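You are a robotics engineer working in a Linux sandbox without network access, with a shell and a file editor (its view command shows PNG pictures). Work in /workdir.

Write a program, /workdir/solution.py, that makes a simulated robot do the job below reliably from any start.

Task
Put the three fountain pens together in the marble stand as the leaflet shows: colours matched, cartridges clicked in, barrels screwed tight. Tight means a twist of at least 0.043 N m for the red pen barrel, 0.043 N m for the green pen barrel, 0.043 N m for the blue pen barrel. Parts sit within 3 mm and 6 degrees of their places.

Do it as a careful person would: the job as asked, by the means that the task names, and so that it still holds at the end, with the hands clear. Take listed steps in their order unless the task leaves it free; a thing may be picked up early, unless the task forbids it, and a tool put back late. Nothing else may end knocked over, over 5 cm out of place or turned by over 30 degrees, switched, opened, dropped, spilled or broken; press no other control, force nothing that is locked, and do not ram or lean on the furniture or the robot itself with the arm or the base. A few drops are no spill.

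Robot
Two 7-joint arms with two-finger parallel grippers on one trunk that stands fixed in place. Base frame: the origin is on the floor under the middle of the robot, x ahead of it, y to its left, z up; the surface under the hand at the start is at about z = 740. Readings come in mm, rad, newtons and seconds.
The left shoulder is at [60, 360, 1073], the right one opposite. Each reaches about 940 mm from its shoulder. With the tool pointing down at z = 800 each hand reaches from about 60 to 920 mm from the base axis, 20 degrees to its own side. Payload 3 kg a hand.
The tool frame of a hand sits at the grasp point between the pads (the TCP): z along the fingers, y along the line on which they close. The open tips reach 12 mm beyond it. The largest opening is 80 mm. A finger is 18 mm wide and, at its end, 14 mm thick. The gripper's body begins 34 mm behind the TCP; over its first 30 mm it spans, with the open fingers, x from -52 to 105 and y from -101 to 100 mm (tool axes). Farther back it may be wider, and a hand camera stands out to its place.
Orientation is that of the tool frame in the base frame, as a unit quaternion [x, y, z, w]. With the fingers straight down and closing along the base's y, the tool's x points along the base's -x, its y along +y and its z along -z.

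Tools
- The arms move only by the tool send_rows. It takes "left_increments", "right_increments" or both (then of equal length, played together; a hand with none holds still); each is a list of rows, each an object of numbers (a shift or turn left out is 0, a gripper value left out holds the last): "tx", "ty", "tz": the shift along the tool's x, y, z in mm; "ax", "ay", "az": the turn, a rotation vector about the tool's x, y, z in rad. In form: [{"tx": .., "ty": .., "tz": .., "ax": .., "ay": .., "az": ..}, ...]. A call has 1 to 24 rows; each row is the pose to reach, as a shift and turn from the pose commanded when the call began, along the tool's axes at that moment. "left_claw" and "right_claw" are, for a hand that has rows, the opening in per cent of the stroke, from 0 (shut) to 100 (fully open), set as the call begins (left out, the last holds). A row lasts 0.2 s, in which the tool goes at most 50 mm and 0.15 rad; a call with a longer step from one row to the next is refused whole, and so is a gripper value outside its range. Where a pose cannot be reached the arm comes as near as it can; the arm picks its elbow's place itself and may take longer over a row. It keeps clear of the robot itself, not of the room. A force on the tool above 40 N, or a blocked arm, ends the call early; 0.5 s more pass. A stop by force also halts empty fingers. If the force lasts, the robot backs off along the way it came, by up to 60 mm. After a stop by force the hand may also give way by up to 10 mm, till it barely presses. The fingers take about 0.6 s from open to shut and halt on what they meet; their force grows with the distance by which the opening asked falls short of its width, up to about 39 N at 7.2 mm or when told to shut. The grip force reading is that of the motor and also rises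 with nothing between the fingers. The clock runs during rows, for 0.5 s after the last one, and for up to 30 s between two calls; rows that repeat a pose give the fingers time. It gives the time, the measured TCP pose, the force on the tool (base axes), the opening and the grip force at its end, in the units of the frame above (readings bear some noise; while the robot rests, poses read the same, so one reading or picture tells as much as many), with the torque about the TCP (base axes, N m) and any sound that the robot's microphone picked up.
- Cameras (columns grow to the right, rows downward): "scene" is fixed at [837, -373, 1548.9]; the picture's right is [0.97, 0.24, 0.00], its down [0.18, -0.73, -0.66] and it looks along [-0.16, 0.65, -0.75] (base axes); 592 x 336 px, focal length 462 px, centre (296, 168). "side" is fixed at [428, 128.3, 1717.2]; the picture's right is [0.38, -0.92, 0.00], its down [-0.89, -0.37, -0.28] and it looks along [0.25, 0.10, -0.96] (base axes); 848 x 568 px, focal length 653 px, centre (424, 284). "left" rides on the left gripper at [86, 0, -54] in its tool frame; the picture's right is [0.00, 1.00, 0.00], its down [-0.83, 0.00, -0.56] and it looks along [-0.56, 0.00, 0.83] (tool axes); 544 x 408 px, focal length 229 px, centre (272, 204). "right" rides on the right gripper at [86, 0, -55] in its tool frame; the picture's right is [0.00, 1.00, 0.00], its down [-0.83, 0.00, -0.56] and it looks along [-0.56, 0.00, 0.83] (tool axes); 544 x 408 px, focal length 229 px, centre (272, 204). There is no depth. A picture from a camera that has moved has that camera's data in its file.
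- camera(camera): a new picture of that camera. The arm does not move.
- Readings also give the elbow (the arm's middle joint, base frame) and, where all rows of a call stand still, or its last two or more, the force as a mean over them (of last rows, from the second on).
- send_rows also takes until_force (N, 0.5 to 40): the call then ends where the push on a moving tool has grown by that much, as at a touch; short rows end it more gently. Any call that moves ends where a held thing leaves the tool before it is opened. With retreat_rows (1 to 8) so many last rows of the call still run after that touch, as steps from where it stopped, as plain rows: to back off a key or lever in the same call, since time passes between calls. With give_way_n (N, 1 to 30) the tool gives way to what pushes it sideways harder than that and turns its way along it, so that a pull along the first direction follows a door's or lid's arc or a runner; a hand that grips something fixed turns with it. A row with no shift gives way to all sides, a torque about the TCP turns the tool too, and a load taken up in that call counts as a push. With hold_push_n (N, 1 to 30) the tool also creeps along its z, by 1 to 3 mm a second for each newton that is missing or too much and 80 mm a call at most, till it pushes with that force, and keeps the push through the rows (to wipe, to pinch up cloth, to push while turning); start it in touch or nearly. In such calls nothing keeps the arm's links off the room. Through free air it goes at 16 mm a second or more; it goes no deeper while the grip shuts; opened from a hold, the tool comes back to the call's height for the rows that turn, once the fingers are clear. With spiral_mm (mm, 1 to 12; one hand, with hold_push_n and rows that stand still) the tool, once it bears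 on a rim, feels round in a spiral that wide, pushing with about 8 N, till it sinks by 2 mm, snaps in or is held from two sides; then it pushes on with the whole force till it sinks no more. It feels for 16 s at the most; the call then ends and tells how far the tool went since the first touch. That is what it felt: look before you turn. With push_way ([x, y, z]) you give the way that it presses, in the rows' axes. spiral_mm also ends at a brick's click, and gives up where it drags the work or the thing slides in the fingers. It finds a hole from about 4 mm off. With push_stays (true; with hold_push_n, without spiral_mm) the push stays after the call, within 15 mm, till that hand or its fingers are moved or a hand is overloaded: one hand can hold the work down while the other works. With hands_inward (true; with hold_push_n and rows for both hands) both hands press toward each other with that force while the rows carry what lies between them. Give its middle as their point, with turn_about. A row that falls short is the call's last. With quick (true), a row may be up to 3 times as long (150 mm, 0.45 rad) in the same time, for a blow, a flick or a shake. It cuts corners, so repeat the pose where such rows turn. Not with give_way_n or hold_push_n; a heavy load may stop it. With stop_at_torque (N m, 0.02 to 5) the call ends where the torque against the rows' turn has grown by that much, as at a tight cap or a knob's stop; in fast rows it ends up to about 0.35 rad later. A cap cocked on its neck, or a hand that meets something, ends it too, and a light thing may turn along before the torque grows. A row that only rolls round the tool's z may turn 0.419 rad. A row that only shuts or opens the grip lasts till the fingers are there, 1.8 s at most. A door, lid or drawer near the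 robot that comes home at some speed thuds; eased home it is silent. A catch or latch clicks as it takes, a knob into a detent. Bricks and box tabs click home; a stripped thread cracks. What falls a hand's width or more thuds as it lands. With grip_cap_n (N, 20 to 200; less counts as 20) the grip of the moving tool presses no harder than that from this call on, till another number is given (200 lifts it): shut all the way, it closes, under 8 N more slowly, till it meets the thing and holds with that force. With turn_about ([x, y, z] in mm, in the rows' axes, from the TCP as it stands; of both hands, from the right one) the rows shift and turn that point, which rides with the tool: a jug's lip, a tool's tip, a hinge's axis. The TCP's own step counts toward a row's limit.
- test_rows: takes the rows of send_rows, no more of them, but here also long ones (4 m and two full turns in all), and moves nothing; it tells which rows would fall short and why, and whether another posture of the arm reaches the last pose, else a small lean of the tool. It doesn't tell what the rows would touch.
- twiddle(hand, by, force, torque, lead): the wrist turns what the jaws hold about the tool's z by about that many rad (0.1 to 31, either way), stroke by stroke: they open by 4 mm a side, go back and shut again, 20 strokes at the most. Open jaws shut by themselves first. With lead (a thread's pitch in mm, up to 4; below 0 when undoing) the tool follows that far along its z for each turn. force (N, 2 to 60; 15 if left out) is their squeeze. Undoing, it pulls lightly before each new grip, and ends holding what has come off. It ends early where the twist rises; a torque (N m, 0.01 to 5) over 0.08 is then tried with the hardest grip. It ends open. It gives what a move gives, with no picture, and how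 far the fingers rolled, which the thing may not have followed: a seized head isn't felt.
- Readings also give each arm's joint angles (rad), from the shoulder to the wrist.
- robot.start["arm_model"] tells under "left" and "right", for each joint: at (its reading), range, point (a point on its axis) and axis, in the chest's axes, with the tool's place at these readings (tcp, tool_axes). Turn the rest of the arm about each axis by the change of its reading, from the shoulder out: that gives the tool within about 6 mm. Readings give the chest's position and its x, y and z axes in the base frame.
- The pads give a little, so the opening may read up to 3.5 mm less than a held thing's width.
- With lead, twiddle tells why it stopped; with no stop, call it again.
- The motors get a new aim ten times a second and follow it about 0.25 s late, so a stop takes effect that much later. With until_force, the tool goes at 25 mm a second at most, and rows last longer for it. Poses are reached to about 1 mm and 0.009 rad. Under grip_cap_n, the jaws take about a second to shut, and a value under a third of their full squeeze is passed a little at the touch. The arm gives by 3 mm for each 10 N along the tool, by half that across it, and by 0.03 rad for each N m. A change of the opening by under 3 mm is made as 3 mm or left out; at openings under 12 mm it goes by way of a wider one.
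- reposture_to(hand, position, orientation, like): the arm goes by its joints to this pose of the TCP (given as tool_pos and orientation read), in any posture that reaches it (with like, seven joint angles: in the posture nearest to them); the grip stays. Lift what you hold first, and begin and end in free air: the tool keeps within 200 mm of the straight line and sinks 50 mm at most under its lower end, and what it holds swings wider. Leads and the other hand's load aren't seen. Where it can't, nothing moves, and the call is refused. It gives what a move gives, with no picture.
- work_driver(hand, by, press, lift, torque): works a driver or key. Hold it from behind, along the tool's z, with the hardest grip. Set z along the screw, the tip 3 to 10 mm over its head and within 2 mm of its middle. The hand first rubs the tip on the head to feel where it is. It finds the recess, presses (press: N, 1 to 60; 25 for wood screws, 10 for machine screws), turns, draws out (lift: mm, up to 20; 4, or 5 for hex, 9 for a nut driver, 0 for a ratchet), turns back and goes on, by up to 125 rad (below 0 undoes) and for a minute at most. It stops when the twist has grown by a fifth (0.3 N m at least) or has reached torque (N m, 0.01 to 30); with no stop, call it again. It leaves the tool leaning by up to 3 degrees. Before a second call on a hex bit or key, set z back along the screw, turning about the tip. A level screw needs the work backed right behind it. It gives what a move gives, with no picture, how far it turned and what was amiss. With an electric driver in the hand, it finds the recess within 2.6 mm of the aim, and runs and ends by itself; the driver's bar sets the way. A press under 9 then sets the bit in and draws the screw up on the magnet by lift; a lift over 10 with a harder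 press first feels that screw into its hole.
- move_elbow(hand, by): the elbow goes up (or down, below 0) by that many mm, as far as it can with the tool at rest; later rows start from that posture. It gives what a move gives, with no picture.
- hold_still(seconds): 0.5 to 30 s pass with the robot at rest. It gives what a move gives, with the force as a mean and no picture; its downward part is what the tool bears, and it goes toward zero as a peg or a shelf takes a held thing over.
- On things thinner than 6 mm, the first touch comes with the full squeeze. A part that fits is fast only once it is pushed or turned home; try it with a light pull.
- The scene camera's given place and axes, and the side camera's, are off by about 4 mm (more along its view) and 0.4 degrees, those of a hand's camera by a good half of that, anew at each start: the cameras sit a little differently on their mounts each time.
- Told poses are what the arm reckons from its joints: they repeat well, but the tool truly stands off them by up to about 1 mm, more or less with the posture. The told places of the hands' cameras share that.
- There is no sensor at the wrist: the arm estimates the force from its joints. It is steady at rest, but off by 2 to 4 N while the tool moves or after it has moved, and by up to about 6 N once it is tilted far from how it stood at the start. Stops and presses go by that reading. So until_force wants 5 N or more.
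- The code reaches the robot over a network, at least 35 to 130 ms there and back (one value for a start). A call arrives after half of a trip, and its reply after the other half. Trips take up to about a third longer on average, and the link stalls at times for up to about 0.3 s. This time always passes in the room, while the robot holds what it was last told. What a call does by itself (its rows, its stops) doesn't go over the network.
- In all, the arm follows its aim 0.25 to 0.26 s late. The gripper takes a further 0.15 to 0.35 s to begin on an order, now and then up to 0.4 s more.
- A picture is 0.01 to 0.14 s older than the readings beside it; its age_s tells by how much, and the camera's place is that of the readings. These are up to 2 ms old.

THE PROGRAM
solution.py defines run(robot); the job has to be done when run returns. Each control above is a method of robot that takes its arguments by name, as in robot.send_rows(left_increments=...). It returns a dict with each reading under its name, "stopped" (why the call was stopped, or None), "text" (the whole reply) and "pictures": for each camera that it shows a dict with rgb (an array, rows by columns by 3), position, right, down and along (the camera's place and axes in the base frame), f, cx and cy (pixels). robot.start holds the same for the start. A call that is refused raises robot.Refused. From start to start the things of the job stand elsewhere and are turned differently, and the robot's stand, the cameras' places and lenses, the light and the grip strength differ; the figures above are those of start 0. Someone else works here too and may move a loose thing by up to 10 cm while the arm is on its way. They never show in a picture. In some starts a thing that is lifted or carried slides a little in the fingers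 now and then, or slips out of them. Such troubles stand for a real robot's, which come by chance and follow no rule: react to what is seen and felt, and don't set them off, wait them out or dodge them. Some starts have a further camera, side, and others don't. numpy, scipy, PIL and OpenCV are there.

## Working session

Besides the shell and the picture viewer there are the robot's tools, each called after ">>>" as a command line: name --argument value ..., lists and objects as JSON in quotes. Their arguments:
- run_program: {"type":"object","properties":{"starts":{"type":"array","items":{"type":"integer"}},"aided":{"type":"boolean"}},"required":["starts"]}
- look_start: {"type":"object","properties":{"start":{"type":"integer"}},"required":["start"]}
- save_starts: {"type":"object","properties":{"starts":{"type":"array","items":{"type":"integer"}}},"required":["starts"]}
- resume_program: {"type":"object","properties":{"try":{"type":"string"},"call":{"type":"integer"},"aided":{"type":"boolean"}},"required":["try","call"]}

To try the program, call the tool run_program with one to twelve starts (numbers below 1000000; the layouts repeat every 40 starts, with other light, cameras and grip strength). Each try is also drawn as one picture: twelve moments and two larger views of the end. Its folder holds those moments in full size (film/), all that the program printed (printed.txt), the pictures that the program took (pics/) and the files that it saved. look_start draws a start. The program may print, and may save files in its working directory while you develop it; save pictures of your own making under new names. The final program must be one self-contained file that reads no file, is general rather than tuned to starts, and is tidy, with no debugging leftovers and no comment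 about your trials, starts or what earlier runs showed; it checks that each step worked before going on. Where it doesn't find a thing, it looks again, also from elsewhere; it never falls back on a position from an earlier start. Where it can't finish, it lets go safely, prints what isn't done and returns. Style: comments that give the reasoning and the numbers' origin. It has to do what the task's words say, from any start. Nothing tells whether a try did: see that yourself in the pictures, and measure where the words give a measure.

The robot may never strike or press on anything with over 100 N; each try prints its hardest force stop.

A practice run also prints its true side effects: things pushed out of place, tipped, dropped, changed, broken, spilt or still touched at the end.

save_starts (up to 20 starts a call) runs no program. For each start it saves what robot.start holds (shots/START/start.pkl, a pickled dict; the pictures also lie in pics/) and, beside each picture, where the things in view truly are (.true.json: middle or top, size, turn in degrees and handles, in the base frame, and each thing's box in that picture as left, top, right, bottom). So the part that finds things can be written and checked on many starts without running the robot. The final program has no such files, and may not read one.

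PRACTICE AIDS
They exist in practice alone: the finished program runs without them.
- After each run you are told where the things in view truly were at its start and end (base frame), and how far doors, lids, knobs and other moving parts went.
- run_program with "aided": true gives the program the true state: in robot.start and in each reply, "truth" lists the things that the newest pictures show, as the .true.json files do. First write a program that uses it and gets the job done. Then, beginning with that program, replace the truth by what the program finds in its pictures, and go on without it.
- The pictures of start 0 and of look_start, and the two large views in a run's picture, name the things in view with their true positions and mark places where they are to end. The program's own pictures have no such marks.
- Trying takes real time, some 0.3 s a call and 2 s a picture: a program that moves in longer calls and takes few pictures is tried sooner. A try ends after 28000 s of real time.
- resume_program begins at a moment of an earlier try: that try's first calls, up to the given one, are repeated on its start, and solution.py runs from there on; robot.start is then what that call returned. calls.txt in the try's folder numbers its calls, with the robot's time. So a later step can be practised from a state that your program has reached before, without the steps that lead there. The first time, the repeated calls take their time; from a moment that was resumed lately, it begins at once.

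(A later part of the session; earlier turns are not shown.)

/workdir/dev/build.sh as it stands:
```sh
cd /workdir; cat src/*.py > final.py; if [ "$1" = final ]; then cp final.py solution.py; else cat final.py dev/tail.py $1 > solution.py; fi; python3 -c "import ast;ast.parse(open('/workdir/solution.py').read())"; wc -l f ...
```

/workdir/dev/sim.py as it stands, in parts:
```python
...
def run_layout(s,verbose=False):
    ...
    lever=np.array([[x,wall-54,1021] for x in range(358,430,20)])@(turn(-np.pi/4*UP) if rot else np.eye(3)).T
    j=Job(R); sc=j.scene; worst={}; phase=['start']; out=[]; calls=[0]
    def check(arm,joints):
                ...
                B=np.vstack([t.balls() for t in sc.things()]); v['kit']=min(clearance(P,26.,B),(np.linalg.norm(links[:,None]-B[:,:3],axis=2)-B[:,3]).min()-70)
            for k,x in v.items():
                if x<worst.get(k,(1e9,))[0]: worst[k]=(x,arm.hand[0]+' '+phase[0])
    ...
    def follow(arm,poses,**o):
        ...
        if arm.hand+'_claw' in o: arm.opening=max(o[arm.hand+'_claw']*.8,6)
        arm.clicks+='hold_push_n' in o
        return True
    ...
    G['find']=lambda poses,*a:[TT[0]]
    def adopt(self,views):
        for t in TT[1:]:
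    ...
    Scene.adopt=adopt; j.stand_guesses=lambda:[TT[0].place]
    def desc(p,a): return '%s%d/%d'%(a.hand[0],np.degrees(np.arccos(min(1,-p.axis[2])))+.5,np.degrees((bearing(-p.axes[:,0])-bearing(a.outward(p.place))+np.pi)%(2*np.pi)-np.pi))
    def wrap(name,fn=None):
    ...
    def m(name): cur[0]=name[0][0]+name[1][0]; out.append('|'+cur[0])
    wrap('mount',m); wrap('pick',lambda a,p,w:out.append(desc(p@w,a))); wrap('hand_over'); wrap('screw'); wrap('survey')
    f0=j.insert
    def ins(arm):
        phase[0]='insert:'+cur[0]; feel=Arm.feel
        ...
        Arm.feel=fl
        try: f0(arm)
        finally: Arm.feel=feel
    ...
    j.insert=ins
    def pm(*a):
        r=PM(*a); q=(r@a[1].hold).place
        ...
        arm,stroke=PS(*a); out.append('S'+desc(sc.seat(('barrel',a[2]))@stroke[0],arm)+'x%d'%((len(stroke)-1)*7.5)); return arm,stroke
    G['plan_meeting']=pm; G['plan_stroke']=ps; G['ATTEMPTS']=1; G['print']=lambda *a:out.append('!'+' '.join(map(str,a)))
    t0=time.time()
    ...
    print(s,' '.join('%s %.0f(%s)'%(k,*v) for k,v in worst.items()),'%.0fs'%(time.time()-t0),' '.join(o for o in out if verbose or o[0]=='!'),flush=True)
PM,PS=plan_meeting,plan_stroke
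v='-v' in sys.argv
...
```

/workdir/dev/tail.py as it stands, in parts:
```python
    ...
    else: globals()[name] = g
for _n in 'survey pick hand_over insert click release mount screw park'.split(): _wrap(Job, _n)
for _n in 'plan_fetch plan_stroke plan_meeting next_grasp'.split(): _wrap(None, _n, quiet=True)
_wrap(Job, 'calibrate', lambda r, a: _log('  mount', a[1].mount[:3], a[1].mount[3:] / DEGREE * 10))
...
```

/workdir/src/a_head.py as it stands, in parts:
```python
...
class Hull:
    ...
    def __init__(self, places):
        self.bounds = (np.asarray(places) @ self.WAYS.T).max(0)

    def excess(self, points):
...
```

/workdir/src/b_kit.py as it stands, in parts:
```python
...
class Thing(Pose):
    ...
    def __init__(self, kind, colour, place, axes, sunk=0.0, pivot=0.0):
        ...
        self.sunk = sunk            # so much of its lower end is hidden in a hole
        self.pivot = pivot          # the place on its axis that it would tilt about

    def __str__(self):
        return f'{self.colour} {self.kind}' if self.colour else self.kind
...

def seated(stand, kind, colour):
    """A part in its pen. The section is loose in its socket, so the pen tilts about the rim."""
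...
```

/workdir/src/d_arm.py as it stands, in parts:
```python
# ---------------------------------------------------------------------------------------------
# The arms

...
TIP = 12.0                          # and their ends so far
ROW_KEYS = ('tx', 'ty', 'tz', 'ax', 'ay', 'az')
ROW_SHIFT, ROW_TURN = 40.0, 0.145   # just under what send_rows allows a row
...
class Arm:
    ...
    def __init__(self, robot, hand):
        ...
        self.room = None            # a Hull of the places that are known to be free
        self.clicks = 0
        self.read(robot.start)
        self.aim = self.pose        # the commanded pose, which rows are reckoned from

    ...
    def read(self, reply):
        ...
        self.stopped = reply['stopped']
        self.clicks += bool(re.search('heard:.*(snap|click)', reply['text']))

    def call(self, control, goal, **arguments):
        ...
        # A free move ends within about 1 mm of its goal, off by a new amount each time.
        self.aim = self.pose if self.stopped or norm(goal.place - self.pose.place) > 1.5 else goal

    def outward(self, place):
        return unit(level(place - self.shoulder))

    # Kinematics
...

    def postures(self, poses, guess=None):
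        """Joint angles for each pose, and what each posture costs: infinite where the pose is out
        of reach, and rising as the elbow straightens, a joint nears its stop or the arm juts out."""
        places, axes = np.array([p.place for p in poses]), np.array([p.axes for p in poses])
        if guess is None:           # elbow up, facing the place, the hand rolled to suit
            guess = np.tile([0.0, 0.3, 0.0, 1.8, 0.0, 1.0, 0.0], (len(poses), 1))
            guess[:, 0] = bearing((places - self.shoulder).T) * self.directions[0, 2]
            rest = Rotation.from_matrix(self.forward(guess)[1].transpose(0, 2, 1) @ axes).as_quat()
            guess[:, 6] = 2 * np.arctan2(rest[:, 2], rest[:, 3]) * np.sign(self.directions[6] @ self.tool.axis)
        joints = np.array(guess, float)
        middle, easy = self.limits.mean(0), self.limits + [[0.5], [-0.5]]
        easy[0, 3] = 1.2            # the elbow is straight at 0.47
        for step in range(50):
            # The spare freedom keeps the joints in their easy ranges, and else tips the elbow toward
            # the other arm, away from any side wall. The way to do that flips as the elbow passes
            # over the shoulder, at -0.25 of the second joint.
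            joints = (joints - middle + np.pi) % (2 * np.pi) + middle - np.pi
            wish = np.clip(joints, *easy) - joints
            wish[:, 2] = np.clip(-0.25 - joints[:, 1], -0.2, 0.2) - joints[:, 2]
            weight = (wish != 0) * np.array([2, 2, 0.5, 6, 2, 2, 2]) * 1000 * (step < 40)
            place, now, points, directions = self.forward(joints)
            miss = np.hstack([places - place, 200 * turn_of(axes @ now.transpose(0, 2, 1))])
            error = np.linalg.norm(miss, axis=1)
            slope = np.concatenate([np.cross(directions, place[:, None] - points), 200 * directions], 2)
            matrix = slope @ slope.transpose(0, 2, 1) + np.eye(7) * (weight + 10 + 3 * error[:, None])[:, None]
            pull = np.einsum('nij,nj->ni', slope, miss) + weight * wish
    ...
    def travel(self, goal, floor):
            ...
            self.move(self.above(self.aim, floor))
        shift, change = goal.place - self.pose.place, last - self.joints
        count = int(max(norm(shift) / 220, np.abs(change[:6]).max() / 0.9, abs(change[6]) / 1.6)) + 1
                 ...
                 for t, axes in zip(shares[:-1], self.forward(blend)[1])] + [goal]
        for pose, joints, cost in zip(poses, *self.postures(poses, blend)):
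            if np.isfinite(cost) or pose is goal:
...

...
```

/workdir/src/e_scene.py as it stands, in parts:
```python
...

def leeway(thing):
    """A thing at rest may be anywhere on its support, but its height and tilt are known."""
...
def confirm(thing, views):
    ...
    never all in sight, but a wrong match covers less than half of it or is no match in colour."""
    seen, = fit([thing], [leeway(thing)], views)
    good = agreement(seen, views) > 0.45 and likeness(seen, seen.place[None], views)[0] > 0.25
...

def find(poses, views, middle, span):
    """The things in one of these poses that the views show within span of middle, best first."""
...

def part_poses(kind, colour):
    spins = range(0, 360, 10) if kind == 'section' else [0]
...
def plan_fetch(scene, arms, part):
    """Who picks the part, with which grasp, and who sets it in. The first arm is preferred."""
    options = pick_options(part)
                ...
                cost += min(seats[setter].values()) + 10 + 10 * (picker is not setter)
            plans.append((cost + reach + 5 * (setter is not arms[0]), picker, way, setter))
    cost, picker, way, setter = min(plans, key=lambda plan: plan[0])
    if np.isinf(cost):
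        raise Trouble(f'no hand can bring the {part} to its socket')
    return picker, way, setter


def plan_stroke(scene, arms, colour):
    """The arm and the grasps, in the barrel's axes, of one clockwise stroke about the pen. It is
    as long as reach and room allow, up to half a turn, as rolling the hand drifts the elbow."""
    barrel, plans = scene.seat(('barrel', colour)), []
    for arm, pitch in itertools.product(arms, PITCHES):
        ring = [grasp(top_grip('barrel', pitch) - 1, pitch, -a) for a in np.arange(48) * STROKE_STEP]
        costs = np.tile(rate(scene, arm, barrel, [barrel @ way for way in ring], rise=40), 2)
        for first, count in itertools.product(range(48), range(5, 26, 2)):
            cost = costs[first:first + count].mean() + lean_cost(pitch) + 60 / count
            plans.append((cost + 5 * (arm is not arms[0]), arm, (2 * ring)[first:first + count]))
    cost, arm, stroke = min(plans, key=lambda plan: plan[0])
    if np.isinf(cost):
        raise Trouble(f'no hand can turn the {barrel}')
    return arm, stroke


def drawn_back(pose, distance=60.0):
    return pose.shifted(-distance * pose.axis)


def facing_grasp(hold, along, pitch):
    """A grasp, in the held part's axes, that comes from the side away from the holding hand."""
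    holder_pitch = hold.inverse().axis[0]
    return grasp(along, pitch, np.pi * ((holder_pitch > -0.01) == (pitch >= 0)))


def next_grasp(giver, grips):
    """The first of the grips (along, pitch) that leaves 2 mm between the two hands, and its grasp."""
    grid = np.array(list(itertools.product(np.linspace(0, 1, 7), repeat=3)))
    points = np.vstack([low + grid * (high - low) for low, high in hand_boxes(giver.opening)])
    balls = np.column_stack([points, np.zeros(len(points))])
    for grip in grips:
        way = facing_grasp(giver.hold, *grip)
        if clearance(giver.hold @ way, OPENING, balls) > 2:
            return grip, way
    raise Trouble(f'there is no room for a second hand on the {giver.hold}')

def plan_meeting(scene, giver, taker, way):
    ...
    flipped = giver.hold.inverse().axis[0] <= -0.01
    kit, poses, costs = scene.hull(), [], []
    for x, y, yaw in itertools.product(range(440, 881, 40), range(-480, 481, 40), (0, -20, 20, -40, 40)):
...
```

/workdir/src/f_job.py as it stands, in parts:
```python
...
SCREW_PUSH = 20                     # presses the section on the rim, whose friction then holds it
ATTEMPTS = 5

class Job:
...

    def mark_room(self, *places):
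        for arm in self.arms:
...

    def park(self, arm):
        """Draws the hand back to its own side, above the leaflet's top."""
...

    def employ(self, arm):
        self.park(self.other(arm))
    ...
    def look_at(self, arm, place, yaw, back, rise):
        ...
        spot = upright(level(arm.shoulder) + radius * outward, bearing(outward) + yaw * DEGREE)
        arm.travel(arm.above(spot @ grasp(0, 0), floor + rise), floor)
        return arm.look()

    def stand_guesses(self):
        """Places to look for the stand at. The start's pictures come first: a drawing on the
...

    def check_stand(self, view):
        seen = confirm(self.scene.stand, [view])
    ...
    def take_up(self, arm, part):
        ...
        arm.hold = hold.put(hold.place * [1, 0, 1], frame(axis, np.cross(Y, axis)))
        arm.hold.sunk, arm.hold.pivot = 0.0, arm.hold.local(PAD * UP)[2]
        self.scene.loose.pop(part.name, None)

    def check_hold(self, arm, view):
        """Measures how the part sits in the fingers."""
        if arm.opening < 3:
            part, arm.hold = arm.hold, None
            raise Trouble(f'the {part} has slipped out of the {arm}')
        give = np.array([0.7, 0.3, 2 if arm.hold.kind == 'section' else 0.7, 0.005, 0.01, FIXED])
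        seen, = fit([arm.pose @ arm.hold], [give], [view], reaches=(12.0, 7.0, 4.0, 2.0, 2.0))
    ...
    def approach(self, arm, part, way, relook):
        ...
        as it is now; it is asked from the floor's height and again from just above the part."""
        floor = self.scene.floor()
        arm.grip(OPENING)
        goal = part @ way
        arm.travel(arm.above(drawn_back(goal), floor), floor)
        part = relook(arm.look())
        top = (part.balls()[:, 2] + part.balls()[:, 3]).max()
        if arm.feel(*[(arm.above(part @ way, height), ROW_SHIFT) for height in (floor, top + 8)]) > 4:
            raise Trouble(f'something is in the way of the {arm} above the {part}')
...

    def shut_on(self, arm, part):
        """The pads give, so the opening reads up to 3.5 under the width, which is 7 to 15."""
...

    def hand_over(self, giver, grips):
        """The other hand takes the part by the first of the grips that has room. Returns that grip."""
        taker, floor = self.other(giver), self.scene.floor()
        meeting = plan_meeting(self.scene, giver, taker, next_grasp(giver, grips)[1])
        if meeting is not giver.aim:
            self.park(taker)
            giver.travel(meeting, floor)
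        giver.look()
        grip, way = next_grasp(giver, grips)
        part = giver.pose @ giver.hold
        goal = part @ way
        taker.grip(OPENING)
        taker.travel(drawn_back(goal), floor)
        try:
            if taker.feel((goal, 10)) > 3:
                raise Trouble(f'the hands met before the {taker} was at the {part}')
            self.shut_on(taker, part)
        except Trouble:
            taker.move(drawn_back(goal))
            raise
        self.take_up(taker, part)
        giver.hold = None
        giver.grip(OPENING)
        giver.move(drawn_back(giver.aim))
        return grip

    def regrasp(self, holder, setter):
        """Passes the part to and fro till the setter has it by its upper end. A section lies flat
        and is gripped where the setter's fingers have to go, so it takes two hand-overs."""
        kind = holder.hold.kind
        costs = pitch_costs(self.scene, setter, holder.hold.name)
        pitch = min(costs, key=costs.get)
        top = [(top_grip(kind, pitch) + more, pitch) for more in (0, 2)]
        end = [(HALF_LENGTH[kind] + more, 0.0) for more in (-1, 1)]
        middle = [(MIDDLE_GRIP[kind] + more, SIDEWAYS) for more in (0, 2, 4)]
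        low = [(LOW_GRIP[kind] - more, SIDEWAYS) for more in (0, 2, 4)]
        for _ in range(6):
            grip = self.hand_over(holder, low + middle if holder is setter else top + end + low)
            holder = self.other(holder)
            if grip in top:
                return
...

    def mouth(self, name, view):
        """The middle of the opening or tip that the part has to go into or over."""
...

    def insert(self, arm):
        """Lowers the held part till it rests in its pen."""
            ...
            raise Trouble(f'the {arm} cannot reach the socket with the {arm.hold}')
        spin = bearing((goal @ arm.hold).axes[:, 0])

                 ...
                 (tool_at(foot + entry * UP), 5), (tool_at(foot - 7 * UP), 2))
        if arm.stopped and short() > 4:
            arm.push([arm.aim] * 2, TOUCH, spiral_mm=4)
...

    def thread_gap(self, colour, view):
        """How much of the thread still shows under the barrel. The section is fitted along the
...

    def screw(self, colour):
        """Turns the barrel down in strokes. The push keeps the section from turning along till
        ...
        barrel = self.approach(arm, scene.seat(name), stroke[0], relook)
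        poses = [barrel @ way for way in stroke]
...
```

View /workdir/dev/m.png

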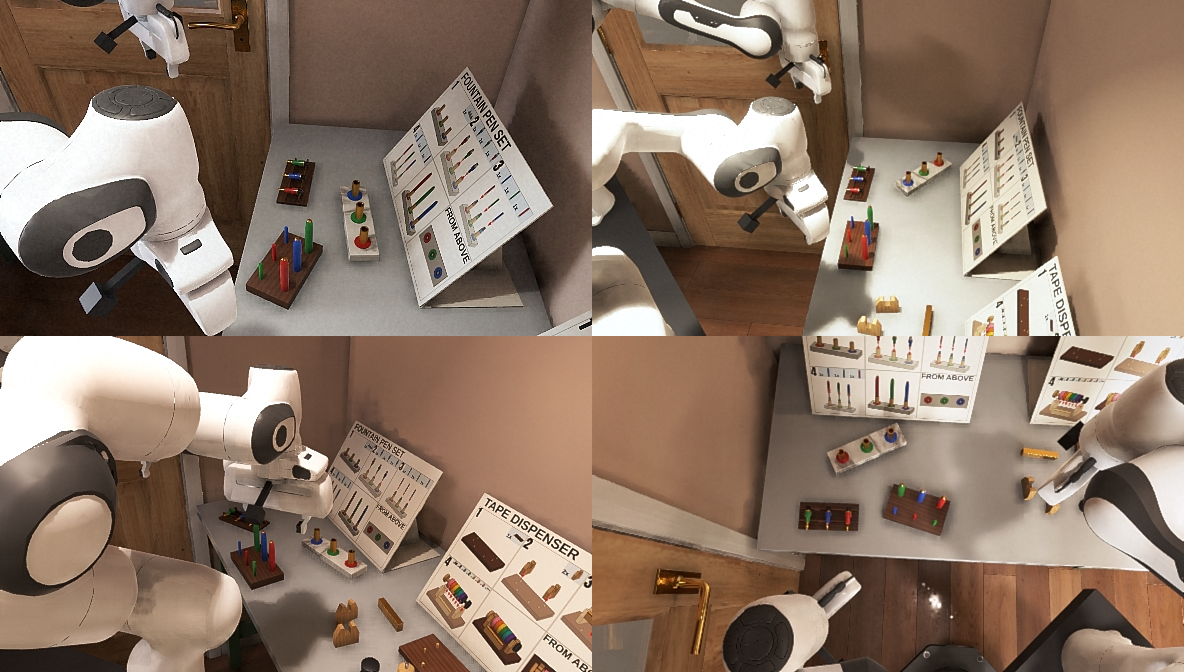

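```bash
cd /workdir; rm -rf src_v2; cp -r src src_v2; cat > /tmp/e1.py <<'E'
import sys; sys.path.insert(0,'/workdir/dev')
from ed import *
# ---- head
sub('src/a_head.py',"""        self.bounds = (np.asarray(places) @ self.WAYS.T).max(0)
""","""        reach = np.asarray(places) @ self.WAYS.T
        self.bounds = reach.max(0)
        self.middle = self.bounds @ self.WAYS / 12
""")
# ---- kit
sub('src/b_kit.py',"""        self.pivot = pivot          # the place on its axis that it would tilt about
""","""        self.pivot = pivot          # the place on its axis that it would tilt about
        self.fallen = False         # then its height and tilt are not known beforehand
""")
sub('src/b_kit.py',"""def seated(stand""","""def fallen(kind, colour, support, spin):
    \"\"\"A part that lies on something of that height, yet without its place on the table.\"\"\"
    part = Thing(kind, colour, (support + RADIUS[kind]) * UP, frame(turn(spin * UP) @ X, UP))
    part.fallen = True
    return part


def seated(stand""")
# ---- arm
sub('src/d_arm.py',"""        self.clicks = 0
""","""        self.clicked = False
""")
sub('src/d_arm.py',"""        self.clicks += bool(re.search('heard:.*(snap|click)', reply['text']))""","""        self.clicked |= bool(re.search('heard:.*(snap|click)', reply['text']))""")
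sub('src/d_arm.py',"""> 1.5 else goal
""","""> 1.5 else goal
        if self.hold and self.opening < EMPTY:
            part, self.hold = self.hold, None
            raise Trouble(f'the {part} has slipped out of the {self}')
""")
sub('src/d_arm.py',"""ROW_KEYS =""","""EMPTY = 3.0                         # the thinnest part is 7 wide, and the pads give by up to 3.5
ROW_KEYS =""")
cut('src/d_arm.py',"""    def postures(self""","""        joints = np.array(guess, float)""",'''    def postures(self, poses, guess=None):
        """Joint angles for each pose, and what each posture costs: infinite where the pose is out
        of reach, and rising as the elbow straightens, a joint nears its stop or the arm juts out."""
        places, axes = np.array([p.place for p in poses]), np.array([p.axes for p in poses])
        if guess is not None:
            return self.solve(places, axes, guess)
        guess = np.tile([0.0, 0.3, 0.0, 1.8, 0.0, 1.0, 0.0], (len(poses), 1))   # elbow up
        guess[:, 0] = bearing((places - self.shoulder).T) * self.directions[0, 2]
        rest = Rotation.from_matrix(self.forward(guess)[1].transpose(0, 2, 1) @ axes).as_quat()
        roll = 2 * np.arctan2(rest[:, 2], rest[:, 3]) * np.sign(self.directions[6] @ self.tool.axis)
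        middle = self.limits[:, 6].mean()
        roll = (roll - middle + np.pi) % (2 * np.pi) - np.pi
        guess[:, 6] = middle + roll
        joints, costs = self.solve(places, axes, guess)
        # The hand can't roll all the way round. Near the gap, the other way round may be better.
        again = np.flatnonzero(np.abs(roll) > 2.2)
        if len(again):
            guess[:, 6] -= 2 * np.pi * np.sign(roll)
            other, cost = self.solve(places[again], axes[again], guess[again])
            better = cost < costs[again]
            joints[again[better]], costs[again[better]] = other[better], cost[better]
        return joints, costs

    def solve(self, places, axes, guess):
''')
sub('src/d_arm.py',"""        middle, easy = self.limits.mean(0), self.limits + [[0.5], [-0.5]]""","""        easy = self.limits + [[0.5], [-0.5]]""")
sub('src/d_arm.py',"""            joints = (joints - middle + np.pi) % (2 * np.pi) + middle - np.pi
""","")
cut('src/d_arm.py',"""        shift, change = goal.place""","""        for pose, joints, cost in zip""",'''        # It is the middle of the hand that goes straight, so that neither of its ends swings wide.
        start, shift = self.pose.at(-130), goal.at(-130) - self.pose.at(-130)
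        change = last - self.joints
        count = int(max(norm(shift) / 220, np.abs(change[:6]).max() / 0.9, abs(change[6]) / 1.6)) + 1
        shares = np.arange(1, count + 1) / count
        blend = self.joints + shares[:, None] * change
        poses = [self.above(Pose(start + t * shift + 130 * axes[:, 2], axes), floor)
                 for t, axes in zip(shares[:-1], self.forward(blend)[1])] + [goal]
''')
# ---- scene
cut('src/e_scene.py',"def leeway(thing)","def find(",'''def leeway(thing, views):
    """A thing at rest may be anywhere on its support, but its height and tilt are known. Those
    of a fallen part are measured, which takes more than one view."""
    if thing.kind == 'stand':
        return np.array([9, 9, 0.3, 0.002, 0.002, 0.1])
    if thing.pivot:                 # in a pen, which has some play in its socket
        return np.array([1, 1, 1.5, 0.04, 0.04, FIXED])
    if thing.stands:
        return np.array([9, 9, 0.7, 0.01, 0.01, FIXED])
    if thing.fallen and len(views) > 1:
        return np.array([5, 9, 9, 0.2, 0.1, FIXED])
    return np.array([0.7, 9, 9, 0.2, 0.01, FIXED])


def confirm(thing, views):
    """The thing fitted to the views, or None if they don't show it about there. Its outline is
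    never all in sight, but a wrong match covers less than half of it or is no match in colour."""
    seen, = fit([thing], [leeway(thing, views)], views)
    outlined = agreement(seen, views) > 0.45
    colour = likeness(seen, seen.place[None], views)[0]
    if thing.kind == 'stand':       # one of its rings may be out of sight
        return seen if outlined else None
    # In a pen, little of the colour may show; but then its place is known, so that little will do.
    return seen if colour > (0.25 if outlined else 0.6 if thing.pivot else np.inf) else None


''')
cut('src/e_scene.py',"def part_poses(","# ---------------------------------------------------------------------------------------------\n# Choosing",'''def part_poses(name, has_fallen):
    spins = np.arange(0, 360, 10) * DEGREE
    poses = [laid_out(*name, spin) for spin in (spins if name[0] == 'section' else [0.0])]
    if has_fallen:                  # onto the table, or onto the marble, tray or rack
        poses += [fallen(*name, support, spin) for support in (TABLE, TABLE + 10, RACK_HEIGHT) for spin in spins]
    return poses


class Scene:
    """What is known of the stand and the parts. A part's name is (kind, colour)."""

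    def __init__(self):
        self.stand = None
        self.loose = {}             # name: Thing
        self.places = {}            # name: where it was laid out
        self.homes = {}             # name: balls for the piece of tray or rack at that place
        self.handled = set()        # the parts that have been touched, so they may have fallen
        self.seated = set()         # those that sit in their pens
        self.fast = set()           # those of them that need no more pushing or turning
        self.decoys = []            # (name, place) where a closer look showed no such part

    def seat(self, name):
        return seated(self.stand, *name)

    def things(self):
        return [self.stand, *self.loose.values(), *map(self.seat, self.seated)] if self.stand else []

    def note(self, part):
        self.loose[part.name] = part
        if not part.fallen:
            top = RACK_HEIGHT if part.stands else TABLE + 10
            patch = [(x, y, top, 0) for x in range(-25, 26, 10) for y in range(-25, 26, 10)]
            peg = [(0, 0, top + z, 4) for z in range(0, 45, 6) if part.kind == 'barrel']
            self.places[part.name] = part.place
            self.homes[part.name] = np.array(patch + peg) + [*level(part.place), 0]

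    def disprove(self, part):
        self.decoys.append((part.name, part.place))
        for notes in (self.loose,) if part.fallen else (self.loose, self.places, self.homes):
            notes.pop(part.name, None)

    def balls(self, part):
        """Everything that a hand at this part has to keep clear of: not the part and what holds it."""
        balls = np.vstack([t.balls() for t in self.things() if t.name != part.name]
                          + [home for name, home in self.homes.items()
                             if part.stands or part.fallen or name[0] != 'section'])
        return balls[np.hypot(*(balls[:, :2] - part.place[:2]).T) > 6 * part.stands]

    def spots(self):
        return np.vstack([self.stand.balls()[:, :3], *self.places.values(), *(t.place for t in self.things())])

    def floor(self):
        """The height above which a hand may travel: 20 over the barrels or the tallest pen."""
        tops = [SEATED[kind] + HALF_LENGTH[kind] for kind, _ in self.seated]
        return max(tops + [LAID_OUT['barrel'] + HALF_LENGTH['barrel']]) + 20

    def adopt(self, names, views, middle):
        """Looks for these parts. Barrels come first, since a stretch of one can pass for a
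        smaller part of its colour."""
        for name in sorted(names, key=lambda name: -KINDS.index(name[0])):
            if name in self.handled and confirm(self.seat(name), views):
                self.loose.pop(name, None)
                self.seated.add(name)
                continue
            taken = [self.seat(name)] + [t for t in self.things() if t.colour == name[1] and t.name != name]
            found = [part for part in find(part_poses(name, name in self.handled), views, middle, 560)
                     if all(norm(level(part.place - other.place)) > 15 for other in taken)]
            found.sort(key=lambda part: sum(n == name and norm(part.place - p) < 20 for n, p in self.decoys))
            if found:
                self.note(found[0])


''')
sub('src/e_scene.py',"scene.hull(), [], []","Hull(scene.spots()), [], []")
sub('src/e_scene.py','''    """Who picks the part, with which grasp, and who sets it in. The first arm is preferred."""''','''    """Who picks the part, and with which grasp. The first arm is preferred."""''')
sub('src/e_scene.py',"""5 * (setter is not arms[0]), picker, way, setter))
    cost, picker, way, setter = min""","""5 * (setter is not arms[0]), picker, way))
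    cost, picker, way = min""")
sub('src/e_scene.py',"""    return picker, way, setter
""",'''    return picker, way


def plan_regrip(scene, arms, part):
    """The arm and the grasp for taking hold of a part that stands in its pen."""
    ways = [(lean_cost(pitch), way) for _, pitch, way in pick_options(part)]
    plans = [(lean + cost + 5 * (arm is not arms[0]), arm, way) for arm in arms
             for (lean, way), cost in zip(ways, rate(scene, arm, part, [part @ way for _, way in ways]))]
    cost, arm, way = min(plans, key=lambda plan: plan[0])
    if np.isinf(cost):
        raise Trouble(f'no hand can reach the {part}')
    return arm, way


def within_reach(scene, arms, colour):
    """Whether a hand can set the pen's parts in, with some reach to spare for turning them."""
    return all(min(min(pitch_costs(scene, arm, (kind, colour)).values()) for arm in arms) < 6
               for kind in KINDS if (kind, colour) not in scene.fast)


def plan_drag(scene, arm):
    """The socket to pull the stand by, the grasp on it, and a shift of 40 toward the shoulder
    that keeps the stand clear of the other things. The nearest socket pulls it straight."""
    sockets = [Thing('section', colour, level(scene.seat(('section', colour)).place) + (RIM_HEIGHT - 31) * UP, np.eye(3))
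               for colour in COLOURS if ('cartridge', colour) not in scene.seated]
    if not sockets:
        raise Trouble('the stand is out of reach')
    socket = min(sockets, key=lambda socket: norm(socket.place - arm.shoulder))
    others = np.vstack([*scene.homes.values(), *(part.balls() for part in scene.loose.values())])

    def hindrance(angle):
        moved = scene.stand.balls()[:, None, :2] - 40 * (turn(angle * UP) @ arm.outward(socket.place))[:2]
        return max(25 - np.linalg.norm(moved - others[:, :2], axis=2).min(), 0) + 5 * abs(angle)

    shift = -40 * turn(min(np.arange(-45, 46, 15) * DEGREE, key=hindrance) * UP) @ arm.outward(socket.place)
    return socket, plan_regrip(scene, [arm], socket)[1], shift
''')
E
python3 /tmp/e1.py; cat > /tmp/e2.py <<'E'
import sys; sys.path.insert(0,'/workdir/dev')
from ed import *
F='src/f_job.py'
cut(F,"ATTEMPTS = 5","    def mark_room",'''# Beside its seat a part can snag 16, 5 and 9 above it; resting nearer than this, it is in.
SEAT_TOLERANCE = {'section': 9.0, 'cartridge': 4.0, 'barrel': 6.0}
ATTEMPTS = 6                        # setbacks that are put up with for one part
PARTS = list(itertools.product(KINDS, COLOURS))


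class Job:
    def __init__(self, robot):
        self.robot = robot
        self.arms = [Arm(robot, 'left'), Arm(robot, 'right')]     # the one at work comes first
        self.scene = Scene()
        self.mishap = None          # where the last setback was
        # The robot's own shoulders are 120 thick, and its hands start in free air.
        self.free = [p for arm in self.arms for p in (arm.shoulder + 60 * arm.side * Y, arm.pose.place)]
        self.mark_room()

''')
cut(F,"    def park(self","    def employ",'''    def holder(self):
        return next((arm for arm in self.arms if arm.hold), None)

    def park(self, arm):
        """Draws the hand back toward its shoulder, as far out to its side as the room allows."""
        homes = [upright([450 - 50 * i, (300 - 70 * i) * arm.side, TABLE + 340]) @ grasp(0, 0) for i in range(3)]
        if all(norm(arm.pose.place - home.place) > 10 for home in homes):
            arm.travel(homes[np.argmin(arm.postures(homes)[1] + [0, 1, 2])], self.scene.floor())

''')
cut(F,"        arm.travel(arm.above(spot @ grasp","    def stand_guesses",'''        spot = arm.above(spot @ grasp(0, 0), floor + rise)
        spots = [spot.shifted(30 * i * unit(level(arm.room.middle - spot.place))) for i in range(12)]
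        arm.travel(spots[np.argmin(arm.postures(spots)[1] + np.arange(12))], floor)
        return arm.look()

    def look_around(self, place):
        # A hand that holds a part looks for itself, so that the part stays over the table. Else
        # the left one gets a head start, as the kit is laid out to the stand's left.
        self.employ(self.holder() or min(self.arms, key=lambda arm: norm(place - arm.shoulder) - 50 * arm.side))
        return [self.look_at(self.arms[0], place, *view) for view in WIDE_VIEWS]

    def places_round(self, place, distance):
        outward = unit(level(place))
        return [place] + [place + distance * turn(a * DEGREE * UP) @ outward for a in (-90, 90, 180, 0)]

''')
cut(F,"    def stand_guesses","    def check_stand",'''    def guess_stand(self):
        """Where to begin looking. A drawing on the leaflet may pass for the stand in one of the
        start's pictures, but not at the same place in several."""
        found = []
        for picture in self.robot.start['pictures'].values():
            found += find(stand_poses(), [View(picture, np.zeros(6))], 750 * X, 650)[:1]
        if not found:               # then between the hands, at an easy reach
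            return 700 * unit(level(self.arms[0].pose.place + self.arms[1].pose.place))
        best = max(found, key=lambda a: sum(norm(a.place - b.place) < 30 for b in found))
        self.mark_room(best.place)
        return best.place

    def find_stand(self, guess):
        for place in self.places_round(guess, 250):
            views = self.look_around(place)
            for self.scene.stand in find(stand_poses(), views, place, 400)[:1]:
                self.mark_room(*self.scene.spots())
                return views
        raise Trouble('the stand is nowhere to be seen')

    def calibrate(self, arm):
        """Fits the camera's mount to near views of the stand, and returns the views."""
        stand = self.scene.stand
        views = [self.look_at(arm, stand.place, *view) for view in NEAR_VIEWS]
        seen, = fit([stand], [leeway(stand, views)], views, MOUNT_LEEWAY)
        if agreement(seen, views) < 0.5:
            arm.mount[:] = 0
            raise Trouble('the stand is not where it was')
        arm.calibrated = True
        return views

    def survey(self):
        """Finds the stand and the loose parts afresh."""
        scene = self.scene
        views = self.find_stand(scene.stand.place if scene.stand else self.guess_stand())
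        if not self.arms[0].calibrated:
            views += self.calibrate(self.arms[0])
        scene.stand = confirm(scene.stand, views) or scene.stand
        held = [arm.hold.name for arm in self.arms if arm.hold]
        scene.adopt([name for name in PARTS if name not in scene.seated and name not in held], views, scene.stand.place)
        self.mark_room(*scene.spots())

    def seek(self, name):
        """Looks for a missing part from other places."""
        scene = self.scene
        middle = self.mishap if self.mishap is not None else Hull(scene.spots()).middle
        for place in self.places_round(middle, 220):
            scene.adopt([name], self.look_around(place), place)
            if name in scene.loose or name in scene.seated:
                return self.mark_room(*scene.spots())
        raise Trouble(f'the {name[1]} {name[0]} is nowhere to be seen')

''')
sub(F,"""        if arm.opening < 3:
            part, arm.hold = arm.hold, None
            raise Trouble(f'the {part} has slipped out of the {arm}')
""","")
sub(F,"""        arm.hold.sunk, arm.hold.pivot = 0.0, arm.hold.local(PAD * UP)[2]
""","""        arm.hold.sunk, arm.hold.pivot, arm.clicked = 0.0, arm.hold.local(PAD * UP)[2], False
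""")
sub(F,"""        floor = self.scene.floor()
        arm.grip(OPENING)
        goal = part @ way
""","""        floor = self.scene.floor()
        self.employ(arm)
        if not arm.calibrated:
            self.calibrate(arm)
        arm.grip(OPENING)
        goal = part @ way
""")
cut(F,"    def shut_on","    def hand_over",'''    def approach_pen(self, arm, part, way):
        """The same for something that stands in the stand."""
        inside = self.scene.stand.inverse() @ part

        def relook(view):
            self.check_stand(view)
            return part.put((self.scene.stand @ inside).place, part.axes)

        return self.approach(arm, part, way, relook)

    def shut_on(self, arm, part):
        arm.grip(0)
        if not EMPTY < arm.opening < 2 * RADIUS[part.kind] + 3:
            width = arm.opening
            arm.grip(OPENING)
            raise Trouble(f'the {arm} shut to {width} mm, not on the {part}')

    def rise(self, arm, step=ROW_SHIFT):
        arm.move(arm.above(arm.aim, self.scene.floor()), step)

    def pull_stand(self):
        """Draws the stand nearer by one of its sockets."""
        arm = min(self.arms, key=lambda arm: norm(self.scene.stand.place - arm.shoulder))
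        socket, way, shift = plan_drag(self.scene, arm)
        self.shut_on(arm, self.approach_pen(arm, socket, way))
        arm.move(arm.aim.shifted(shift), step=4)
        arm.grip(OPENING)
        self.rise(arm)
        self.survey()

    def pick(self, name):
        scene = self.scene

        def relook(view):
            seen = confirm(scene.loose[name], [view])
            if not seen:
                scene.disprove(scene.loose[name])
                raise Trouble(f'the {name[1]} {name[0]} is not where it was')
            scene.note(seen)
            return seen

        arm, way = plan_fetch(scene, self.arms, scene.loose[name])
        part = self.approach(arm, scene.loose[name], way, relook)
        scene.handled.add(name)
        self.shut_on(arm, part)
        self.take_up(arm, part)
        self.rise(arm, step=20)

''')
cut(F,"    def hand_over","    def mouth",'''    def hand_over(self, giver, grips):
        """The other hand takes the part by the first of the grips that has room."""
        taker, floor = self.other(giver), self.scene.floor()
        way = next_grasp(giver, grips)
        meeting = plan_meeting(self.scene, giver, taker, way)
        if meeting is not giver.aim:
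            self.park(taker)
            giver.travel(meeting, floor)
        part = giver.pose @ giver.hold
        goal = part @ way
        start = drawn_back(goal)
        taker.grip(OPENING)
        if norm(taker.pose.place - part.place) < 150:   # swinging over from here would sweep the part
            taker.move(taker.aim.shifted(max(start.place[2] - taker.aim.place[2], 0) * UP))
        taker.travel(start, floor)
        try:
            if taker.feel((goal, 10)) > 3:
                raise Trouble(f'the hands met before the {taker} was at the {part}')
            self.shut_on(taker, part)
        except Trouble:
            taker.move(start)
            raise
        self.take_up(taker, part)
        giver.hold = None
        giver.grip(OPENING)
        giver.move(drawn_back(giver.aim))

    def carry_on(self, holder):
        """Sets the held part in if it is held right for that, or else lets it change hands. A
        section lies flat and is picked up where the fingers that set it in have to go, so it
        goes to the other hand and back."""
        scene, hold = self.scene, holder.hold
        kind, pitch = hold.kind, np.arccos(np.clip(-hold.axis[2], -1, 1))
        if pitch < 55 * DEGREE and abs(hold.pivot - top_grip(kind, pitch)) < 6:
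            cost, goal = best_seat(scene, holder, hold.name, hold)
            if np.isfinite(cost):
                return self.insert(holder, goal)
        choices = [(cost + 5 * (arm is not self.arms[0]), arm, pitch) for arm in self.arms
                   for pitch, cost in pitch_costs(scene, arm, hold.name).items()]
        cost, setter, pitch = min(choices, key=lambda choice: choice[0])
        if np.isinf(cost):
            raise Trouble(f'no hand can reach the socket for the {hold}')
        top = [(top_grip(kind, pitch) + more, pitch) for more in (0, 2)]
        end = [(HALF_LENGTH[kind] + more, 0.0) for more in (-1, 1)]
        middle = [(MIDDLE_GRIP[kind] + more, SIDEWAYS) for more in (0, 2, 4)]
        low = [(LOW_GRIP[kind] - more, SIDEWAYS) for more in (0, 2, 4)]
        self.hand_over(holder, low + middle if holder is setter else top + end + low)

''')
cut(F,"    def insert(self","        spin = bearing(",'''    def insert(self, arm, goal):
        """Lowers the held part till it rests in its pen, clicks a cartridge home and lets go."""
        scene, name, floor = self.scene, arm.hold.name, self.scene.floor()
        half = HALF_LENGTH[name[0]]
        self.employ(arm)
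''')
cut(F,"        if arm.stopped and short() > 4:","    def thread_gap",'''        if arm.stopped and short() > 3:
            arm.push([arm.aim] * 2, TOUCH, spiral_mm=4)
        if abs(short()) > SEAT_TOLERANCE[name[0]]:
            raise Trouble(f'the {hold} came to rest {short():.0f} mm above its seat')
        arm.hold = None
        scene.seated.add(name)
        if name[0] == 'cartridge':
            self.click(arm, name)
        self.let_go(arm, name)

    def click(self, arm, name):
        """Pushes the cartridge in the fingers down, harder each time, till the click is heard."""
        spot, force = arm.pose.place, 0
        for harder in CLICK_PUSH:
            if not arm.clicked:
                # The arm sags outward under load, so each push steers the hand back over the spot.
                force = harder
                arm.push([arm.aim.shifted(level(spot - arm.pose.place))] * 7, force)
        arm.ease(force)
        if arm.clicked:
            self.scene.fast.add(name)

    def let_go(self, arm, name):
        """Opens, rises and makes sure that the part has stayed in its pen."""
        scene = self.scene
        arm.grip(OPENING)
        self.rise(arm)
        view = arm.look()
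        self.check_stand(view)
        if not confirm(scene.seat(name), [view]):
            scene.seated.remove(name)
            raise Trouble(f'the {name[1]} {name[0]} is not in its pen')
        if name[0] == 'cartridge' and name not in scene.fast:
            raise Trouble(f'the {name[1]} cartridge has not clicked')

    def press(self, name):
        """Takes hold of a cartridge that stands in its section, and clicks it home."""
        cartridge = self.scene.seat(name)
        arm, way = plan_regrip(self.scene, self.arms, cartridge)
        self.shut_on(arm, self.approach_pen(arm, cartridge, way))
        arm.clicked = False
        self.click(arm, name)
        self.let_go(arm, name)

''')
cut(F,"    def screw(self","        poses = [barrel @ way",'''    def screw(self, name):
        """Turns the barrel down in strokes. The push keeps the section from turning along till
        the barrel is at its stop; after that both slip in the socket, so nothing can strip."""
        scene, colour = self.scene, name[1]
        arm, stroke = plan_stroke(scene, self.arms, colour)
        barrel = self.approach_pen(arm, scene.seat(name), stroke[0])
''')
cut(F,"        arm.move(arm.above(arm.aim, scene.floor()))\n        relook",None,'''        self.rise(arm)
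        view = arm.look()
        self.check_stand(view)
        gap = self.thread_gap(colour, view)
        if gap > 99:
            raise Trouble(f'{gap:.1f} mm of thread still show under the {barrel}')
        scene.fast.add(name)

    # Keeping at it

    def advance(self, name):
        """Takes the next step with this part, whatever state it is in."""
        scene = self.scene
        if self.holder():
            self.carry_on(self.holder())
        elif name in scene.seated and name[0] == 'section':
            scene.fast.add(name)
        elif name not in scene.loose and name not in scene.seated:
            self.seek(name)
        elif not within_reach(scene, self.arms, name[1]) and can_drag(scene):
            self.pull_stand()
        elif name in scene.loose:
            self.pick(name)
        elif name[0] == 'cartridge':
            self.press(name)
        else:
            self.screw(name)

    def withdraw(self):
        """Brings both hands into free air."""
        for arm in self.arms:
            try:
                arm.grip(0 if arm.hold else OPENING)
                self.rise(arm)
            except Trouble as trouble:
                print(trouble)

    def complete(self, name):
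        """Works at one part till it is fast in its pen. After a setback it looks at everything
        afresh, since a thing may have fallen or been moved."""
        setbacks, sure = 0, self.scene.stand is not None
        for _ in range(8 * ATTEMPTS):
            if name in self.scene.fast or setbacks == ATTEMPTS:
                break
            try:
                if not sure:
                    self.survey()
                    sure = True
                self.advance(name)
            except Trouble as trouble:
                print(trouble)
                setbacks, sure = setbacks + 1, False
                self.mishap = self.arms[0].pose.place
                self.withdraw()
        if self.holder():
            self.put_down(self.holder())

    def put_down(self, arm):
        arm.hold = None

    def work(self):
        scene = self.scene
        self.survey()
        # The far pen first: a hand that leans out to it passes low over the nearer ones.
        colours = sorted(COLOURS, key=lambda c: -norm(scene.seat(('section', c)).place - self.arms[0].shoulder))
        for step, colour in itertools.product(range(len(KINDS)), colours):
            if all((kind, colour) in scene.fast for kind in KINDS[:step]):
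                self.complete((KINDS[step], colour))


def run(robot):
    job = Job(robot)
    try:
        job.work()
    except Trouble as trouble:
        print(trouble)
    for arm in job.arms:
        job.park(arm)
    missing = [f'{colour} {kind}' for kind, colour in PARTS if (kind, colour) not in job.scene.fast]
    print('not done: ' + ', '.join(missing) if missing else 'all three pens are put together')
''')
S='src/e_scene.py'
sub(S,'''    """The first of the grips (along, pitch) that leaves 2 mm between the two hands, and its grasp."""''','''    """The grasp for the first of the grips (along, pitch) that leaves 2 mm between the two hands."""''')
sub(S,"            return grip, way\n","            return way\n")
sub(S,'''def plan_drag(scene, arm):''','''def can_drag(scene):
    """A cartridge is in the way of a hand that would take hold of its socket."""
    return any(('cartridge', colour) not in scene.seated for colour in COLOURS)


def plan_drag(scene, arm):''')
sub(S,'''    if not sockets:
        raise Trouble('the stand is out of reach')
''','')
T='dev/tail.py'
sub(T,"'survey pick hand_over insert click release mount screw park'","'survey pick hand_over insert click let_go complete screw press seek pull_stand put_down'")
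sub(T,"[leeway(thing)]","[leeway(thing, views)]")
sub(T,"'plan_fetch plan_stroke plan_meeting next_grasp'","'plan_fetch plan_stroke plan_meeting plan_drag plan_regrip'")
D='dev/sim.py'
sub(D,"arm.clicks+='hold_push_n' in o","arm.clicked|='hold_push_n' in o")
cut(D,"    def adopt(self,views):","    def desc(",'''    def adopt(self,names,views,middle):
        for t in TT[1:]:
            if t.name in names: self.note(t)
    Scene.adopt=adopt
    def gs(): j.mark_room(TT[0].place); return TT[0].place
    j.guess_stand=gs
    def pd(*a):
        r=PD(*a); out.append('DRAG%s'%r[2]); drag.append(r[2]); return r
    drag=[]; G['plan_drag']=pd; sv=j.survey
    def survey():
        while drag: TT[0].place=TT[0].place+drag.pop()
        sv()
    j.survey=survey
''')
sub(D,"wrap('mount',m); wrap('pick',lambda a,p,w:out.append(desc(p@w,a)));","wrap('complete',m); wrap('pick'); wrap('pull_stand');")
sub(D,"    def ins(arm):","    def ins(arm,goal):")
sub(D,"try: f0(arm)","try: f0(arm,goal)")
sub(D,"    def pm(*a):","    def pf(*a):\n        r=PF(*a); out.append(desc(a[2]@r[1],r[0])); return r\n    G['plan_fetch']=pf\n    def pm(*a):")
sub(D,"PM,PS=plan_meeting,plan_stroke","PM,PS,PF,PD=plan_meeting,plan_stroke,plan_fetch,plan_drag")
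sub(D,"            for k,x in v.items():","            o=j.other(arm)\n            if o.hold and phase[0].startswith('~'): v['load']=clearance(P,26.,(o.pose@o.hold).balls())\n            for k,x in v.items():")
sub(D,"G['ATTEMPTS']=1;","G['ATTEMPTS']=2;")
sub(D,"    j=Job(R);","    WA=WALL;j=Job(R);")
E
python3 /tmp/e2.py; sh dev/build.sh dev/watch.py; cd dev; (python3 sim.py -v 7 23 4 25 > s1.txt 2>&1 &  python3 sim.py -v 9 35 0 38 > s2.txt 2>&1; wait); cut -c1-520 s1.txt s2.txt
```

```text
1455 final.py
7 wall 130(l pick:sg) lever 113(l ~pick:sg) table 28(l pick:sg) kit 22(r ~pick:bb) load 32(l ~hand_over:sg) 38s |sb r16/-73 M560,-160,1009 >r36/-13 |sg l42/151 M680,-200,1093 M680,-200,1009 >r12/4 |sr r5/-70 M640,-80,1009 M680,-200,1009 >r0/-82 |cb r36/57 >r36/166 |cg r12/-75 >r12/4 |cr r12/-91 >r12/-82 |bb r24/3 >r24/-178 Sr36/23x75 |bg r12/-12 >r12/4 Sr12/71x150 |br r0/-10 >r0/-82 Sr0/75x180 !short(screw:br) !short(screw:br) !short(screw:br) !short(screw:br) !short(screw:br) !short(screw:br) !short(screw:br) !sho
23 wall 74(l ~hand_over:sg) lever 36(l ~hand_over:sg) table -2(r screw:bg) kit 18(r ~hand_over:sg) load 3(r ~hand_over:sg) 34s |sb r0/-31 M600,-240,1009 >r0/2 |sg r21/-37 M600,-240,1009 >r0/8 |sr r0/-27 M600,-240,1009 >r0/-45 |cb r12/-60 >r12/2 |cg r12/-8 >r12/8 |cr r12/-57 >r12/-45 |bb r0/-8 >r0/2 Sr0/107x180 !short(screw:bb) !short(screw:bb) !short(screw:bb) |bg r0/-11 >r0/8 Sr0/113x180 !short(screw:bg) !short(screw:bg) !short(screw:bg) !short(screw:bg) !short(screw:bg) !short(screw:bg) !short(screw:bg) !short(sc
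4 wall 17(l screw:br) lever 16(l ~survey:) table 59(l pick:sb) kit 20(l ~pick:bg) load 1(l ~hand_over:sb) 38s |sb l0/-13 M640,240,1009 >l0/0 |sg l0/-18 M640,240,1009 >l0/-4 |sr l0/-8 M640,240,1009 >l0/34 |cb l12/-66 >l12/0 |cg l12/16 >l12/-4 |cr l12/-32 >l12/34 |bb l0/13 >l0/0 Sl0/45x180 !short(screw:bb) !short(screw:bb) !short(screw:bb) |bg l0/-19 >l0/-4 Sl0/55x180 !short(screw:bg) !short(screw:bg) !short(screw:bg) !short(screw:bg) !short(screw:bg) !short(screw:bg) !short(screw:bg) !short(screw:bg) !short(screw:bg
25 wall 8(l pick:sg) lever 26(l ~survey:) table 36(l pick:sg) kit 21(l ~pick:cr) load 0(l ~hand_over:sg) 32s |sr l0/13 M640,160,1009 >l12/13 |sg l16/3 M640,160,1009 >l0/9 |sb l0/8 M640,160,1009 >l0/6 |cr l12/26 >l12/13 |cg l12/31 >l12/9 |cb l12/22 >l12/6 |br l12/59 >l12/13 Sl12/80x165 |bg l0/65 >l0/9 Sl0/9x180 |bb l0/25 >l0/6 Sl0/6x180 !short(screw:bb) !short(screw:bb) !short(screw:bb)
9 wall 127(r ~pick:sg) lever 89(l ~insert:sb) table 26(r screw:bb) kit 2(r ~pick:bg) load 19(r ~hand_over:sb) 38s |sr DRAG[-39.  -9.   0.] DRAG[-39.  -9.   0.] r5/-70 M520,-200,1009 M560,-160,1009 >r36/169 |sg r6/-72 M520,-200,1009 M640,-240,1009 >r12/-11 |sb r0/-71 M520,-200,1009 >r0/-12 |cr r36/123 >r36/169 |cg r12/-53 >r12/-11 |cb r12/-59 >r12/-12 |br r48/146 >r48/138 Sr36/-153x75 !short(screw:br) !short(screw:br) !short(screw:br) !short(screw:br) !short(screw:br) !short(screw:br) !short(screw:br) |bg r12/-9 >r1
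35 wall 44(l ~hand_over:sr) lever 49(l ~insert:sr) table 37(r pick:sg) kit 21(r ~pick:bb) load 1(r ~hand_over:sb) 33s |sr r0/-61 M680,-160,1009 >r12/-8 |sg r15/-64 M680,-160,1009 >r0/-3 |sb r0/-63 M680,-160,1009 >r0/-43 |cr r12/-69 >r12/-8 |cg r12/-66 >r12/-3 |cb r12/-85 >r12/-58 |br r12/-1 >r12/-8 Sr12/89x180 !short(screw:br) !short(screw:br) !short(screw:br) !short(screw:br) !short(screw:br) !short(screw:br) !short(screw:br) !short(screw:br) !short(screw:br) !short(screw:br) !short(screw:br) !short(screw:br) !sho
0 wall 52(l pick:sg) lever 101(l pick:sg) table 36(l pick:sg) kit 20(l ~pick:bg) load 1(l ~hand_over:sb) 32s |sr l5/-9 M680,80,1009 >l24/173 |sg l16/-19 M680,80,1009 >l12/-130 |sb l0/-13 M680,80,1009 >l0/14 |cr l24/23 >l24/23 |cg l12/27 >l12/19 |cb l12/19 >l12/14 |br l24/55 >l24/23 Sl24/68x135 |bg l12/-26 >l12/19 Sl12/94x180 !short(screw:bg) !short(screw:bg) !short(screw:bg) !short(screw:bg) !short(screw:bg) !short(screw:bg) !short(screw:bg) !short(screw:bg) !short(screw:bg) !short(screw:bg) !short(screw:bg) !short
38 wall -10(l screw:bb) lever 48(l ~survey:) table 51(l pick:sg) kit 21(l ~pick:br) load 2(l ~hand_over:sb) 39s |sr l6/33 M640,160,1009 >l0/-24 |sg l5/24 M640,160,1009 >l0/0 |sb l0/29 M640,160,1009 >l0/55 |cr l12/13 >l12/5 |cg l12/32 >l12/0 |cb l12/-21 >l12/40 |br l12/-29 >l12/5 Sl0/50x180 |bg l12/68 >l12/0 Sl0/52x180 !short(screw:bg) !short(screw:bg) !short(screw:bg) !short(screw:bg) !short(screw:bg) !short(screw:bg) !short(screw:bg) !short(screw:bg) !short(screw:bg) !short(screw:bg) !short(screw:bg) !short(screw:
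```

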